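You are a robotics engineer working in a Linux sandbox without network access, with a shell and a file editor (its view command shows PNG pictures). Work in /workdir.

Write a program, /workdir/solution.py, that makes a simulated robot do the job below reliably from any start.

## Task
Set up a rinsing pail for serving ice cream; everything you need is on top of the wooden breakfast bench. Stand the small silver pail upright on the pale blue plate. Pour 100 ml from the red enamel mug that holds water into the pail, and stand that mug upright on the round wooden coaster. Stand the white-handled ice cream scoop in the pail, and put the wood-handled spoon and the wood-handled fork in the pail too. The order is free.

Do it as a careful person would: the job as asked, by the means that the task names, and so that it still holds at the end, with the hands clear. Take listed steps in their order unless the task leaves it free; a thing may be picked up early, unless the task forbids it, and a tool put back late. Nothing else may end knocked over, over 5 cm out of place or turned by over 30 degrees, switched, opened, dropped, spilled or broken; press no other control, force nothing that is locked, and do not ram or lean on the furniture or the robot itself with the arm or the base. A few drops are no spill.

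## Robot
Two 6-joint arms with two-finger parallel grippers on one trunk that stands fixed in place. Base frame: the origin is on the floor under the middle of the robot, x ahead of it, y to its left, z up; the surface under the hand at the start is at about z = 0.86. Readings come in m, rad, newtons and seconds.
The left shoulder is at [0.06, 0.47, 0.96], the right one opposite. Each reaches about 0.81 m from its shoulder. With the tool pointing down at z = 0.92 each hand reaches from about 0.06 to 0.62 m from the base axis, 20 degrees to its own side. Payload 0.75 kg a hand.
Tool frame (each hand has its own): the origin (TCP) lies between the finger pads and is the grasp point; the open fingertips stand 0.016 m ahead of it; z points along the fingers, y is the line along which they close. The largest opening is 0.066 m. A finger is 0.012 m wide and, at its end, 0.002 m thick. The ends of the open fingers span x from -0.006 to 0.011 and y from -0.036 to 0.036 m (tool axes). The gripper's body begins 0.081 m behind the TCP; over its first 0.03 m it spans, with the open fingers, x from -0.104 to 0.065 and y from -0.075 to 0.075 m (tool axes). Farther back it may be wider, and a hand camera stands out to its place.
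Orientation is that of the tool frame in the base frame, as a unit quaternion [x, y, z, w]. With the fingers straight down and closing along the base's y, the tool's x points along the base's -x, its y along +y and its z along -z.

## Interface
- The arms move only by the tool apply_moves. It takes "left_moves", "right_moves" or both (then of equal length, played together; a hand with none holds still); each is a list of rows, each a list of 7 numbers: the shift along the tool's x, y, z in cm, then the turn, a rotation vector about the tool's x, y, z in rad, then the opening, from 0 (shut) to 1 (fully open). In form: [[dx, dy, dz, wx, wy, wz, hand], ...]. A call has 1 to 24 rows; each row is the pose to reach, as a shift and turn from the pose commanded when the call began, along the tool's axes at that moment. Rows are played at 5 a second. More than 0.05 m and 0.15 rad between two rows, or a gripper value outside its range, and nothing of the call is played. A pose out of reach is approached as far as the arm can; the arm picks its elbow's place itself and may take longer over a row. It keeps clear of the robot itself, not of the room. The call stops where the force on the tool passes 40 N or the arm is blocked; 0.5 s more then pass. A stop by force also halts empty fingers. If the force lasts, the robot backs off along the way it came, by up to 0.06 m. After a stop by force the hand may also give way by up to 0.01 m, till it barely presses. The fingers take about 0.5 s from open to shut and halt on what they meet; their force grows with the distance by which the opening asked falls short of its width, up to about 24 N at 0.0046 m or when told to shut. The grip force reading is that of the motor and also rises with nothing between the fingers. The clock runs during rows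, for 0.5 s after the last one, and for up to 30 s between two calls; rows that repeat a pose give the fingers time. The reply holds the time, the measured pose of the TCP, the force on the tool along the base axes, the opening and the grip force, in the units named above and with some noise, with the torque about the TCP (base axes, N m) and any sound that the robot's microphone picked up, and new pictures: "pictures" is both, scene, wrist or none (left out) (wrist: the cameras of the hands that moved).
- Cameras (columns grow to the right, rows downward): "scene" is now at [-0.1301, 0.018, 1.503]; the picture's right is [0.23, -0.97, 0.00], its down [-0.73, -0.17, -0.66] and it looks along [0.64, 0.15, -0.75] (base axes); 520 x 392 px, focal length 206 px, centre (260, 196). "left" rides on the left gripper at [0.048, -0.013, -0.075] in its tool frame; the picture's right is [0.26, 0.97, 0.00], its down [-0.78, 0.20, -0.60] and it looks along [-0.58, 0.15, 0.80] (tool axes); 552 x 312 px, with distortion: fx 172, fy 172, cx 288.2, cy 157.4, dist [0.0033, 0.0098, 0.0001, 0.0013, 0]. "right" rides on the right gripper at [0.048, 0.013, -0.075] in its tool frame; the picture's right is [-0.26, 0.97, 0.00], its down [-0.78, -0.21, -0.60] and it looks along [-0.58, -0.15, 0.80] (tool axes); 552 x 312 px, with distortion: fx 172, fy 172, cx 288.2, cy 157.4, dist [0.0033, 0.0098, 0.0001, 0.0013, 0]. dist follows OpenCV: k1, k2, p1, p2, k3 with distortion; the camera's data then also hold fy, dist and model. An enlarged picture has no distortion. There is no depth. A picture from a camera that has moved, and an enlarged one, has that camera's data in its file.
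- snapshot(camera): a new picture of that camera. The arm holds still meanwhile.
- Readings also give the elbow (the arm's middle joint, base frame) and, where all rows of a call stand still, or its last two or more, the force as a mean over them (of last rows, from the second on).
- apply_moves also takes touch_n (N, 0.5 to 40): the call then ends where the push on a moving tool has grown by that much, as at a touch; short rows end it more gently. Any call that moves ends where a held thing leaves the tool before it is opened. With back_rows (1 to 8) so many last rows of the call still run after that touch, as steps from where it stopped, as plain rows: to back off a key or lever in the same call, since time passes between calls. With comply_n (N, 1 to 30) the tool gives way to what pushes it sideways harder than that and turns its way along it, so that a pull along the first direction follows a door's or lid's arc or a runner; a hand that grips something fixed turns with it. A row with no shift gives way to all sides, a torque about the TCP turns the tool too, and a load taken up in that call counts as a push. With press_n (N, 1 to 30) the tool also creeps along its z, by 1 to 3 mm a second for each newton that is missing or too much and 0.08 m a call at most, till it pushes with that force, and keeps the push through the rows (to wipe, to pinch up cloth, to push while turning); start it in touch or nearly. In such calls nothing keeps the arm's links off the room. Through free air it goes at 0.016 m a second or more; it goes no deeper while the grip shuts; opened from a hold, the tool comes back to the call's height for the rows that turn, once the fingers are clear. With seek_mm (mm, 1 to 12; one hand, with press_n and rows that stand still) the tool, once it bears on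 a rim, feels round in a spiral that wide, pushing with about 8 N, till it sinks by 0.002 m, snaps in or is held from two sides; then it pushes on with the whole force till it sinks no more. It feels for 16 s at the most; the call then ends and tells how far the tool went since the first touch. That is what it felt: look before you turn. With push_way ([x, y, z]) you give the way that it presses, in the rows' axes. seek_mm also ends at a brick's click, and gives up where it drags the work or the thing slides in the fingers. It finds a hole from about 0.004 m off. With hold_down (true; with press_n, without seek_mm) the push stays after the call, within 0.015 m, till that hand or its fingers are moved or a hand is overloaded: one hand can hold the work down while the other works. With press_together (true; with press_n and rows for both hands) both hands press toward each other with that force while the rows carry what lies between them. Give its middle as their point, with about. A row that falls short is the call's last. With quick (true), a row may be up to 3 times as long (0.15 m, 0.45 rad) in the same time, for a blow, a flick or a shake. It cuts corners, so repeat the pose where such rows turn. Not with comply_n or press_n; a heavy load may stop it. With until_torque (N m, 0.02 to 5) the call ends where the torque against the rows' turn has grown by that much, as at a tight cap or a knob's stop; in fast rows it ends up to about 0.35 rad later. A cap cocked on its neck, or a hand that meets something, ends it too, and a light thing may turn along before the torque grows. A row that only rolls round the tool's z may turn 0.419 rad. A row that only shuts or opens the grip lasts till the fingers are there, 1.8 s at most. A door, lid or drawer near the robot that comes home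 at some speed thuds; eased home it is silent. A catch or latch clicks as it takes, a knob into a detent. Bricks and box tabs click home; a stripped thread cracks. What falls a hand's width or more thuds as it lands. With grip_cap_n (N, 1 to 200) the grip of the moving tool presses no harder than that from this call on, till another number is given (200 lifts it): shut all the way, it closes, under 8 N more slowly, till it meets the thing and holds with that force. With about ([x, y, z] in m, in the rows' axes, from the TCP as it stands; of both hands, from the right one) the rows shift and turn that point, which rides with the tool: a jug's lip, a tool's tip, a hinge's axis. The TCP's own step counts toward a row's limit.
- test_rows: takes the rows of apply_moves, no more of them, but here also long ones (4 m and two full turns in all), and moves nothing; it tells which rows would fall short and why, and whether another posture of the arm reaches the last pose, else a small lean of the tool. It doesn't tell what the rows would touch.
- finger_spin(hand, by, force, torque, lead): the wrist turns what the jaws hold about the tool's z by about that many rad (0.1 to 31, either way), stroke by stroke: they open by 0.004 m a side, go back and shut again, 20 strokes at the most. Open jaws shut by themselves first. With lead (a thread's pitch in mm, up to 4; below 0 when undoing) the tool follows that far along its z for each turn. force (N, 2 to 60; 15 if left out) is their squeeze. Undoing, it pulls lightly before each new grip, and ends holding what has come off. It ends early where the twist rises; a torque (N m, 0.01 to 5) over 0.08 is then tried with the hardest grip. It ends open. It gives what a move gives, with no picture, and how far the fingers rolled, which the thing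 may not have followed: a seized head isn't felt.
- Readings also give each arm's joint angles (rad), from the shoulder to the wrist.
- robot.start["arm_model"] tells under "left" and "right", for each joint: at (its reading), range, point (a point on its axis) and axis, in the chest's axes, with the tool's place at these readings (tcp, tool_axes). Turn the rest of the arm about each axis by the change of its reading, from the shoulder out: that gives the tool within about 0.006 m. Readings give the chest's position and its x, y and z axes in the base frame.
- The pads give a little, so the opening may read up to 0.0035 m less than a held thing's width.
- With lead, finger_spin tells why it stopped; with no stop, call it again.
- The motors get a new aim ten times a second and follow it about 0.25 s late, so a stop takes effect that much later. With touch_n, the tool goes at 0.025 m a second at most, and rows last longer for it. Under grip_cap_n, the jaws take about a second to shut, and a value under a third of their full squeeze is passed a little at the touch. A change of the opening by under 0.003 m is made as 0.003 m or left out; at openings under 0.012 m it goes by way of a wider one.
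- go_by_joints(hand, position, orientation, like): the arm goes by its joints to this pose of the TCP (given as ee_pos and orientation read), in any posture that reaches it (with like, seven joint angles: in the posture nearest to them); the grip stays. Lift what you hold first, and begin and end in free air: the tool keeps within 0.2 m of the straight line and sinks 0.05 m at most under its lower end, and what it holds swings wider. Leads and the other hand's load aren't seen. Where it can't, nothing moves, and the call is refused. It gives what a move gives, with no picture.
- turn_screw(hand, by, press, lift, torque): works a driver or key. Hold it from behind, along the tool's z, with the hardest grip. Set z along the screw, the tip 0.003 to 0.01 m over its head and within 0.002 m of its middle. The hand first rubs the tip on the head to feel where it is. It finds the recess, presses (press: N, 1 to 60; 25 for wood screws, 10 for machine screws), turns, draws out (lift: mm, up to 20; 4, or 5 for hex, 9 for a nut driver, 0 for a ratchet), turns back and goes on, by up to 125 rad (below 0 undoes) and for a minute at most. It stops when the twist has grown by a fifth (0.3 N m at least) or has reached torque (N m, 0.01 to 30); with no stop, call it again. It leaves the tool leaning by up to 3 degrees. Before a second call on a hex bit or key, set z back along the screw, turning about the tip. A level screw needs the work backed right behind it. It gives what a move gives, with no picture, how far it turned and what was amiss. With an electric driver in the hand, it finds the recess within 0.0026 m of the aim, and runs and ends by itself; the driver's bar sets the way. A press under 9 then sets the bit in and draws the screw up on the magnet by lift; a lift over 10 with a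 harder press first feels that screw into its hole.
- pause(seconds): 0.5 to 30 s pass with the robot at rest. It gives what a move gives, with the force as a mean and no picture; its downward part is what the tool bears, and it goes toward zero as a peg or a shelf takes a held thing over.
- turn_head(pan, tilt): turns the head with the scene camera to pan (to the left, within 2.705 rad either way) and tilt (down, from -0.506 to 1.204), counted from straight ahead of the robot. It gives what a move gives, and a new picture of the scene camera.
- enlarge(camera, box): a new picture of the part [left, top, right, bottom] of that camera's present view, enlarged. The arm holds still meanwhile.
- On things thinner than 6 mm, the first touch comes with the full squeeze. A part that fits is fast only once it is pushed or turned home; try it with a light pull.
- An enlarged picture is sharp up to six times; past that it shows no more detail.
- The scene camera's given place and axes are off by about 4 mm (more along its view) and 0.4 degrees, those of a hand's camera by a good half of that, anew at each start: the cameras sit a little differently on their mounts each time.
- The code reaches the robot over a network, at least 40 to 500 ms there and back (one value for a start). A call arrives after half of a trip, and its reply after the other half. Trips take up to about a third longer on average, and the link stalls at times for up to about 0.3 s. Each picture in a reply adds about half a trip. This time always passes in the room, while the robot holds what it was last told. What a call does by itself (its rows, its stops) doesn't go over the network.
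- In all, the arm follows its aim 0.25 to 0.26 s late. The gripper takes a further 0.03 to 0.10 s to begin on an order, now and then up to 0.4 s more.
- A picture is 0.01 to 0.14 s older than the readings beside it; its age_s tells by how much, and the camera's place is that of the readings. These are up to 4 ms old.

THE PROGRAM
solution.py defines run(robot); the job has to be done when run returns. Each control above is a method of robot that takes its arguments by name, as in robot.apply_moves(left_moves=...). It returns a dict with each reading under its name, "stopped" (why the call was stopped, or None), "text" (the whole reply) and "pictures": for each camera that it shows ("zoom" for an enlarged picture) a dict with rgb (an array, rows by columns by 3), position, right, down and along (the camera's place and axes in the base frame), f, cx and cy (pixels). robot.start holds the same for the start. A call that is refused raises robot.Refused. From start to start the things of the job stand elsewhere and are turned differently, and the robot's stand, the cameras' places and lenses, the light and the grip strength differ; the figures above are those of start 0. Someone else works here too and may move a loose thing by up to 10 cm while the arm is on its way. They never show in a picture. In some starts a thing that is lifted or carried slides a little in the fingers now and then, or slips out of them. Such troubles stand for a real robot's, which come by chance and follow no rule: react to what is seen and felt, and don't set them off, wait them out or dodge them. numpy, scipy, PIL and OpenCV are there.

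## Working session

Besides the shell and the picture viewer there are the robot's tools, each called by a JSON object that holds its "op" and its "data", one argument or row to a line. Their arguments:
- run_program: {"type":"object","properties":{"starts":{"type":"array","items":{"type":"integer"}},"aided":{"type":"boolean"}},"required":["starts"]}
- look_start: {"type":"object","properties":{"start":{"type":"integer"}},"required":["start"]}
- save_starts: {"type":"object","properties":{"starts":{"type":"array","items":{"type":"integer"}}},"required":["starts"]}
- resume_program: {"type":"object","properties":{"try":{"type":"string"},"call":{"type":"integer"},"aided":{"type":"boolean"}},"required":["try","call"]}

Start 0 reads:
time_s: 0.0
left_ee_pos: [0.2874, 0.2085, 1.1879]
left_orientation: [0.0, 1.0, 0.004, -0.005]
left_force: [0.9, -0.2, 1.0]
left_torque: [0.0, -0.01, 0.03]
left_finger_gap: 0.066
left_gripper_force: 0.0
left_joint angles: [0.855, 0.068, 0.0, 1.045, 0.0, 2.042, 0.855]
left_elbow: [0.112, 0.41, 1.255]
right_ee_pos: [0.3006, -0.4699, 1.1578]
right_orientation: [-0.002, 1.0, 0.0, -0.003]
right_force: [-0.5, -0.5, -0.4]
right_torque: [0.05, 0.06, -0.02]
right_finger_gap: 0.066
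right_gripper_force: 0.0
right_joint angles: [0.0, -0.337, 0.0, 1.585, 0.0, 1.899, -0.003]
right_elbow: [0.017, -0.4699, 1.263]
chest position: [-0.0002, -0.0001, 0.9599]
chest axes: [[1.0, 0.0, 0.0], [0.0, 1.0, 0.0], [0.0, 0.0, 1.0]]
head pan, tilt: [0.229, 0.85]
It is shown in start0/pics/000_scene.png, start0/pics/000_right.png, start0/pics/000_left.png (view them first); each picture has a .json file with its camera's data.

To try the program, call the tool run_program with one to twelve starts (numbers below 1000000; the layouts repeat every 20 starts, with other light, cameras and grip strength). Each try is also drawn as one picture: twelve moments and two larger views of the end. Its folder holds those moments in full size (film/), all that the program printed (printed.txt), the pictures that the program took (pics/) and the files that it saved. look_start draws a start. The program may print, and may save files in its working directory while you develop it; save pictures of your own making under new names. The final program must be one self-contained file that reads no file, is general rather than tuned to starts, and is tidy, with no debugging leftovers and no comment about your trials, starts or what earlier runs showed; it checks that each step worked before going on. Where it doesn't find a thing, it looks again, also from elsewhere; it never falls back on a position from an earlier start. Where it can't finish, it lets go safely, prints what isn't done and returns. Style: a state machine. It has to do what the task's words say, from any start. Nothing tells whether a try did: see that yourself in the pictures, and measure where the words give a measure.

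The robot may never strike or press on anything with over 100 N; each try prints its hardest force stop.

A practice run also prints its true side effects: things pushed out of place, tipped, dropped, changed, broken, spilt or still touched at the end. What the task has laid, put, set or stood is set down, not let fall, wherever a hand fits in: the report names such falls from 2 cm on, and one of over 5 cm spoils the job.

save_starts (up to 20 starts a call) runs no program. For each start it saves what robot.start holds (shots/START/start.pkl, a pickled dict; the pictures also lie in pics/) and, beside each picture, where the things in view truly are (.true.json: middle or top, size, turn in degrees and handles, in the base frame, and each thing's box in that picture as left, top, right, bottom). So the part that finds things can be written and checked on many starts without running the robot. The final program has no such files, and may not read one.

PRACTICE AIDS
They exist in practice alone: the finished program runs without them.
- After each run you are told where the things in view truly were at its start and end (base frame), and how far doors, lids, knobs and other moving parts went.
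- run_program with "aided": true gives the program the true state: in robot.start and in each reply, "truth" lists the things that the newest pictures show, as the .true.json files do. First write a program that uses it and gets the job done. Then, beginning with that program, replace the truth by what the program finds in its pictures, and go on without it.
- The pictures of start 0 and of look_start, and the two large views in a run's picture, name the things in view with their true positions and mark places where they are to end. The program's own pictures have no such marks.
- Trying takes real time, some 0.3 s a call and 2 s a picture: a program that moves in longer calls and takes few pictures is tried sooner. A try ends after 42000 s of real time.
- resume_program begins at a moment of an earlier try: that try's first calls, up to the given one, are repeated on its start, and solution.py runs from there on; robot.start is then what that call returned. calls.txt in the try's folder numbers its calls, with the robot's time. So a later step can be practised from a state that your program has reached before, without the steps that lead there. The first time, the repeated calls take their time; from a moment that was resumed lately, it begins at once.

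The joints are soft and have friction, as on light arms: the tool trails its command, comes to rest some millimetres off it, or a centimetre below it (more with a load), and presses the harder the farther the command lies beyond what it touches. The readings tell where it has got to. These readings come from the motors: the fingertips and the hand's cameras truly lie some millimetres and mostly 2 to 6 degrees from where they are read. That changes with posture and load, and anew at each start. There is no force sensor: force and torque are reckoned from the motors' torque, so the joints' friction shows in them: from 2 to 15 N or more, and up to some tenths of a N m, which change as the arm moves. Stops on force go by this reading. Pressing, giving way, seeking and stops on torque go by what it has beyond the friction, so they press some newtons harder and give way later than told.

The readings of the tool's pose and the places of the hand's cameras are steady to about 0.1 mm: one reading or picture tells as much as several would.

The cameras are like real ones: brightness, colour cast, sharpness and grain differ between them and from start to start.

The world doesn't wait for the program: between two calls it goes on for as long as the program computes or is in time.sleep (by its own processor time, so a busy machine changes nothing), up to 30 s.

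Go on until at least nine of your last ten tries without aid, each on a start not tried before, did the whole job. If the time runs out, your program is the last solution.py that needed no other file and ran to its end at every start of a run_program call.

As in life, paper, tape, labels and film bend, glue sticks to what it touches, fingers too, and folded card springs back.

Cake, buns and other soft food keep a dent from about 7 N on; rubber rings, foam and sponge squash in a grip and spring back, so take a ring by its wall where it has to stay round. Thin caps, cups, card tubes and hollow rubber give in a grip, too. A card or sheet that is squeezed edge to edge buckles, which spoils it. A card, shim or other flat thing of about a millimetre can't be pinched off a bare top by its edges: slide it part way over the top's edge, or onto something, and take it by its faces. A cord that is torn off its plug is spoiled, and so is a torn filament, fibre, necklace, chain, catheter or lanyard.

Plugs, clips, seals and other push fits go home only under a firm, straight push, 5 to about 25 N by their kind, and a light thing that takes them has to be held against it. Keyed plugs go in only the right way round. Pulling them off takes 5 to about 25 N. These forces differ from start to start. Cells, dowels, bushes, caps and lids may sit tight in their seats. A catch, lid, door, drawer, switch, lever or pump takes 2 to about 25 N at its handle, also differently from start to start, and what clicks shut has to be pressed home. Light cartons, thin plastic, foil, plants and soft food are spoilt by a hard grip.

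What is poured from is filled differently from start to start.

```bash
cd /workdir; ls -laR . | head -50; cat start0/pics/*.json; nproc; free -g; python3 -c "import cv2, scipy, numpy; print(cv2.__version__, scipy.__version__, numpy.__version__)"
```

```text
.:
total 16
drwxr-xr-x  4 agent agent 4096 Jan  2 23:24 .
drwxr-xr-x 22 root  root  4096 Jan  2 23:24 ..
drwxr-xr-x  2 agent agent 4096 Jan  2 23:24 pics
drwxr-xr-x  3 agent agent 4096 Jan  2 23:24 start0

./pics:
total 8
drwxr-xr-x 2 agent agent 4096 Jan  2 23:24 .
drwxr-xr-x 4 agent agent 4096 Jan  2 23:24 ..

./start0:
total 12
drwxr-xr-x 3 agent agent 4096 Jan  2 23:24 .
drwxr-xr-x 4 agent agent 4096 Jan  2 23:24 ..
drwxr-xr-x 2 agent agent 4096 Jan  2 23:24 pics

./start0/pics:
total 816
drwxr-xr-x 2 agent agent   4096 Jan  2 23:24 .
drwxr-xr-x 3 agent agent   4096 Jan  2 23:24 ..
-rw-r--r-- 1 agent agent    272 Jan  1  1970 000_left.json
-rw-r--r-- 1 agent agent 241297 Jan  1  1970 000_left.png
-rw-r--r-- 1 agent agent    276 Jan  1  1970 000_right.json
-rw-r--r-- 1 agent agent 224621 Jan  1  1970 000_right.png
-rw-r--r-- 1 agent agent    197 Jan  1  1970 000_scene.json
-rw-r--r-- 1 agent agent 346921 Jan  1  1970 000_scene.png
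{"position": [0.2394, 0.1942, 1.263], "right": [-0.2577, 0.9661, 0.011], "down": [0.7809, 0.2016, 0.5913], "along": [0.569, 0.1609, -0.8064], "f": 172.0, "cx": 288.2, "cy": 157.4, "fy": 172.0, "dist": [0.0033, 0.0098, 0.0001, 0.0013, 0], "model": "radial", "age_s": 0.033}{"position": [0.2519, -0.4576, 1.2342], "right": [0.2514, 0.9679, -0.0028], "down": [0.7808, -0.2011, 0.5916], "along": [0.5721, -0.151, -0.8062], "f": 172.0, "cx": 288.2, "cy": 157.4, "fy": 172.0, "dist": [0.0033, 0.0098, 0.0001, 0.0013, 0], "model": "radial", "age_s": 0.04}{"position": [-0.1301, 0.018, 1.503], "right": [0.2275, -0.9738, 0.0], "down": [-0.7317, -0.1709, -0.6598], "along": [0.6425, 0.1501, -0.7514], "f": 205.8, "cx": 260.0, "cy": 196.0, "age_s": 0.036}2
               total        used        free      shared  buff/cache   available
Mem:               3           0           3           0           0           3
Swap:              0           0           0
4.12.0 1.16.1 2.3.5
```

View /workdir/start0/pics/000_scene.png

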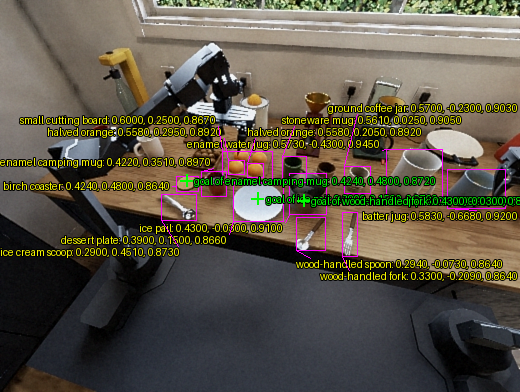

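View /workdir/start0/pics/000_right.png

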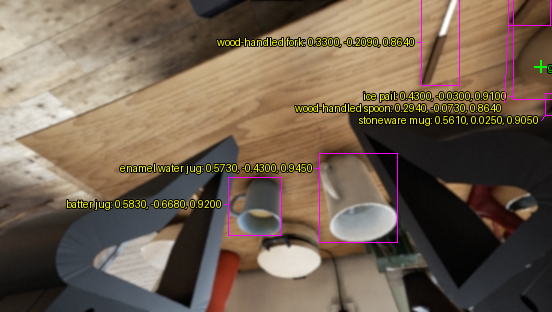

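View /workdir/start0/pics/000_left.png

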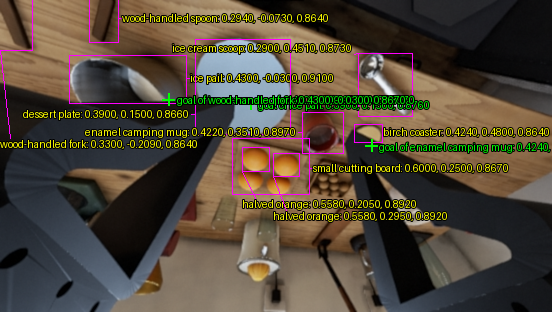

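{"op": "save_starts", "data": {
  "starts": [0,1,2,3,4,5,6,7,8,9,10,11,12,13,14,15,16,17,18,19]
}}

```text
shots/0: start.pkl, pics/000_scene.true.json, pics/000_right.true.json, pics/000_left.true.json
shots/1: start.pkl, pics/000_scene.true.json, pics/000_right.true.json, pics/000_left.true.json
shots/2: start.pkl, pics/000_scene.true.json, pics/000_right.true.json, pics/000_left.true.json
shots/3: start.pkl, pics/000_scene.true.json, pics/000_right.true.json, pics/000_left.true.json
shots/4: start.pkl, pics/000_scene.true.json, pics/000_right.true.json, pics/000_left.true.json
shots/5: start.pkl, pics/000_scene.true.json, pics/000_right.true.json, pics/000_left.true.json
shots/6: start.pkl, pics/000_scene.true.json, pics/000_right.true.json, pics/000_left.true.json
shots/7: start.pkl, pics/000_scene.true.json, pics/000_right.true.json, pics/000_left.true.json
shots/8: start.pkl, pics/000_scene.true.json, pics/000_right.true.json, pics/000_left.true.json
shots/9: start.pkl, pics/000_scene.true.json, pics/000_right.true.json, pics/000_left.true.json
shots/10: start.pkl, pics/000_scene.true.json, pics/000_right.true.json, pics/000_left.true.json
shots/11: start.pkl, pics/000_scene.true.json, pics/000_right.true.json, pics/000_left.true.json
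shots/12: start.pkl, pics/000_scene.true.json, pics/000_right.true.json, pics/000_left.true.json
shots/13: start.pkl, pics/000_scene.true.json, pics/000_right.true.json, pics/000_left.true.json
shots/14: start.pkl, pics/000_scene.true.json, pics/000_right.true.json, pics/000_left.true.json
shots/15: start.pkl, pics/000_scene.true.json, pics/000_right.true.json, pics/000_left.true.json
shots/16: start.pkl, pics/000_scene.true.json, pics/000_right.true.json, pics/000_left.true.json
shots/17: start.pkl, pics/000_scene.true.json, pics/000_right.true.json, pics/000_left.true.json
shots/18: start.pkl, pics/000_scene.true.json, pics/000_right.true.json, pics/000_left.true.json
shots/19: start.pkl, pics/000_scene.true.json, pics/000_right.true.json, pics/000_left.true.json
```

```bash
cd /workdir; ls -R shots/0; cat shots/0/pics/000_scene.true.json; python3 -c "
import pickle
d=pickle.load(open('shots/0/start.pkl','rb'))
for k,v in d.items():
    if k=='pictures':
        for c,p in v.items():
            print(c,{a:(b if a!='rgb' else b.shape) for a,b in p.items()})
    else: print(k,repr(v))
"
```

```text
shots/0:
pics
start.pkl

shots/0/pics:
000_left.json
000_left.png
000_left.true.json
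000_right.json
000_right.png
000_right.true.json
000_scene.json
000_scene.png
000_scene.true.json
{"time_s": 0.0, "things": [{"name": "ice pail", "centre": [0.43, -0.03, 0.91], "size": [0.136, 0.129, 0.1], "yaw": 90.0, "tilt": 0, "foot_top_z": [0.86, 0.96], "box": [289, 173, 326, 214]}, {"name": "dessert plate", "centre": [0.39, 0.15, 0.866], "size": [0.2, 0.2, 0.013], "yaw": 90.0, "tilt": 0, "foot_top_z": [0.86, 0.873], "box": [233, 183, 283, 221]}, {"name": "enamel camping mug", "centre": [0.422, 0.351, 0.897], "size": [0.111, 0.072, 0.075], "yaw": 81.0, "tilt": 0, "foot_top_z": [0.86, 0.935], "handles": [[0.43, 0.4, 0.9]], "box": [201, 171, 226, 196]}, {"name": "birch coaster", "centre": [0.424, 0.48, 0.864], "size": [0.092, 0.092, 0.009], "yaw": 97.0, "tilt": 0, "foot_top_z": [0.86, 0.869], "box": [176, 176, 198, 191]}, {"name": "ice cream scoop", "centre": [0.29, 0.451, 0.873], "size": [0.19, 0.048, 0.026], "yaw": -113.0, "tilt": 0, "foot_top_z": [0.86, 0.886], "handles": [[0.307, 0.49, 0.873]], "box": [161, 194, 196, 220]}, {"name": "wood-handled spoon", "centre": [0.294, -0.073, 0.864], "size": [0.041, 0.169, 0.009], "yaw": 62.0, "tilt": 0, "foot_top_z": [0.86, 0.869], "box": [296, 217, 325, 250]}, {"name": "wood-handled fork", "centre": [0.33, -0.209, 0.864], "size": [0.024, 0.19, 0.009], "yaw": 77.0, "tilt": 0, "foot_top_z": [0.86, 0.869], "box": [342, 212, 357, 256]}, {"name": "enamel water jug", "centre": [0.573, -0.43, 0.945], "size": [0.163, 0.119, 0.17], "yaw": -150.0, "tilt": 0, "foot_top_z": [0.86, 1.03], "handles": [[0.509, -0.467, 0.949]], "box": [386, 149, 442, 200]}, {"name": "halved orange", "centre": [0.558, 0.205, 0.892], "size": [0.076, 0.076, 0.036], "yaw": 170.0, "tilt": 0, "foot_top_z": [0.874, 0.91], "box": [247, 163, 263, 177]}, {"name": "halved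 orange", "centre": [0.558, 0.295, 0.892], "size": [0.076, 0.076, 0.036], "yaw": -150.0, "tilt": 0, "foot_top_z": [0.874, 0.91], "box": [228, 160, 244, 174]}, {"name": "batter jug", "centre": [0.583, -0.668, 0.92], "size": [0.147, 0.103, 0.12], "yaw": -110.0, "tilt": 0, "foot_top_z": [0.86, 0.98], "handles": [[0.561, -0.731, 0.923]], "box": [447, 169, 505, 208]}, {"name": "stoneware mug", "centre": [0.561, 0.025, 0.905], "size": [0.115, 0.076, 0.09], "yaw": -120.0, "tilt": 0, "foot_top_z": [0.86, 0.95], "handles": [[0.535, -0.02, 0.908]], "box": [282, 156, 306, 182]}, {"name": "ground coffee jar", "centre": [0.57, -0.23, 0.903], "size": [0.076, 0.072, 0.085], "yaw": -90.0, "tilt": 0, "foot_top_z": [0.86, 0.945], "box": [344, 166, 370, 193]}, {"name": "small cutting board", "centre": [0.6, 0.25, 0.867], "size": [0.2, 0.18, 0.014], "yaw": 90.0, "tilt": 0, "foot_top_z": [0.86, 0.874], "box": [222, 151, 272, 182]}]}stopped None
text 'time_s: 0.0\nleft_ee_pos: [0.2874, 0.2085, 1.1879]\nleft_orientation: [0.0, 1.0, 0.004, -0.005]\nleft_force: [0.9, -0.2, 1.0]\nleft_torque: [0.0, -0.01, 0.03]\nleft_finger_gap: 0.066\nleft_gripper_force: 0.0\nleft_joint angles: [0.855, 0.068, 0.0, 1.045, 0.0, 2.042, 0.855]\nleft_elbow: [0.112, 0.41, 1.255]\nright_ee_pos: [0.3006, -0.4699, 1.1578]\nright_orientation: [-0.002, 1.0, 0.0, -0.003]\nright_force: [-0.5, -0.5, -0.4]\nright_torque: [0.05, 0.06, -0.02]\nright_finger_gap: 0.066\nright_gripper_force: 0.0\nright_joint angles: [0.0, -0.337, 0.0, 1.585, 0.0, 1.899, -0.003]\nright_elbow: [0.017, -0.4699, 1.263]\nchest position: [-0.0002, -0.0001, 0.9599]\nchest axes: [[1.0, 0.0, 0.0], [0.0, 1.0, 0.0], [0.0, 0.0, 1.0]]\nhead pan, tilt: [0.229, 0.85]'
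time_s 0.0
left_ee_pos [0.2874, 0.2085, 1.1879]
left_orientation [0.0, 1.0, 0.004, -0.005]
left_force [0.9, -0.2, 1.0]
left_torque [0.0, -0.01, 0.03]
left_finger_gap 0.066
left_gripper_force 0.0
left_joint angles [0.855, 0.068, 0.0, 1.045, 0.0, 2.042, 0.855]
left_elbow [0.112, 0.41, 1.255]
right_ee_pos [0.3006, -0.4699, 1.1578]
right_orientation [-0.002, 1.0, 0.0, -0.003]
right_force [-0.5, -0.5, -0.4]
right_torque [0.05, 0.06, -0.02]
right_finger_gap 0.066
right_gripper_force 0.0
right_joint angles [0.0, -0.337, 0.0, 1.585, 0.0, 1.899, -0.003]
right_elbow [0.017, -0.4699, 1.263]
chest position [-0.0002, -0.0001, 0.9599]
chest axes [[1.0, 0.0, 0.0], [0.0, 1.0, 0.0], [0.0, 0.0, 1.0]]
head pan, tilt [0.229, 0.85]
scene {'position': array([-0.1301,  0.018 ,  1.503 ]), 'right': array([ 0.2275, -0.9738,  0.    ]), 'down': array([-0.7317, -0.1709, -0.6598]), 'along': array([ 0.6425,  0.1501, -0.7514]), 'f': 205.8, 'cx': 260.0, 'cy': 196.0, 'age_s': 0.036, 'rgb': (392, 520, 3)}
right {'position': array([ 0.2519, -0.4576,  1.2342]), 'right': array([ 0.2514,  0.9679, -0.0028]), 'down': array([ 0.7808, -0.2011,  0.5916]), 'along': array([ 0.5721, -0.151 , -0.8062]), 'f': 172.0, 'cx': 288.2, 'cy': 157.4, 'fy': 172.0, 'dist': array([0.0033, 0.0098, 0.0001, 0.0013, 0.    ]), 'model': 'radial', 'age_s': 0.04, 'rgb': (312, 552, 3)}
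left {'position': array([0.2394, 0.1942, 1.263 ]), 'right': array([-0.2577,  0.9661,  0.011 ]), 'down': array([0.7809, 0.2016, 0.5913]), 'along': array([ 0.569 ,  0.1609, -0.8064]), 'f': 172.0, 'cx': 288.2, 'cy': 157.4, 'fy': 172.0, 'dist': array([0.0033, 0.0098, 0.0001, 0.0013, 0.    ]), 'model': 'radial', 'age_s': 0.033, 'rgb': (312, 552, 3)}
arm_model {'left': {'at': [0.85539, 0.06824, 0.0, 1.0451, 0.00035, 2.04116, 0.85469], 'range': [[-3.05433, 3.05433], [-1.81514, 1.22173], [0.0, 0.0], [0.03491, 3.10669], [-3.05433, 3.05433], [-1.8326, 2.19911], [-3.05433, 3.05433]], 'point': [[0.06, 0.47, -0.048], [0.06, 0.47, 0.0], [0.06, 0.47, 0.0], [0.1124, 0.4097, 0.2952], [0.2301, 0.2743, 0.3836], [0.2889, 0.2066, 0.4277], [0.288, 0.2076, 0.323]], 'axis': [[0.0, 0.0, -1.0], [0.7548, 0.6559, 0.0], [0.0, 0.0, 0.0], [0.7548, 0.6559, 0.0], [-0.5885, 0.6772, -0.4417], [0.7549, 0.6558, -0.0003], [0.0088, -0.0096, 0.9999]], 'slides': [False, False, False, False, False, False, False], 'tcp': [0.2873, 0.2085, 0.228], 'tool_axes': [[-1.0, 0.0, 0.008], [0.0001, 1.0, 0.0096], [-0.008, 0.0096, -0.9999]]}, 'right': {'at': [0.00017, -0.33632, 0.0, 1.58511, -0.00017, 1.89909, -0.00332], 'range': [[-3.05433, 3.05433], [-1.81514, 1.22173], [0.0, 0.0], [0.03491, 3.10669], [-3.05433, 3.05433], [-1.8326, 2.19911], [-3.05433, 3.05433]], 'point': [[0.06, -0.47, -0.0481], [0.06, -0.47, 0.0], [0.06, -0.47, 0.0], [0.0172, -0.47, 0.3028], [0.2069, -0.47, 0.3661], [0.3018, -0.4699, 0.3978], [0.3011, -0.47, 0.293]], 'axis': [[0.0, 0.0, 1.0], [-0.0002, 1.0, 0.0], [0.0, 0.0, 0.0], [-0.0002, 1.0, 0.0], [0.9486, 0.0002, 0.3164], [-0.0002, 1.0, -0.0001], [-0.0063, -0.0001, -1.0]], 'slides': [False, False, False, False, False, False, False], 'tcp': [0.3006, -0.47, 0.198], 'tool_axes': [[-1.0, -0.0026, 0.0055],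 [-0.0026, 1.0, -0.0001], [-0.0055, -0.0001, -1.0]]}}
```

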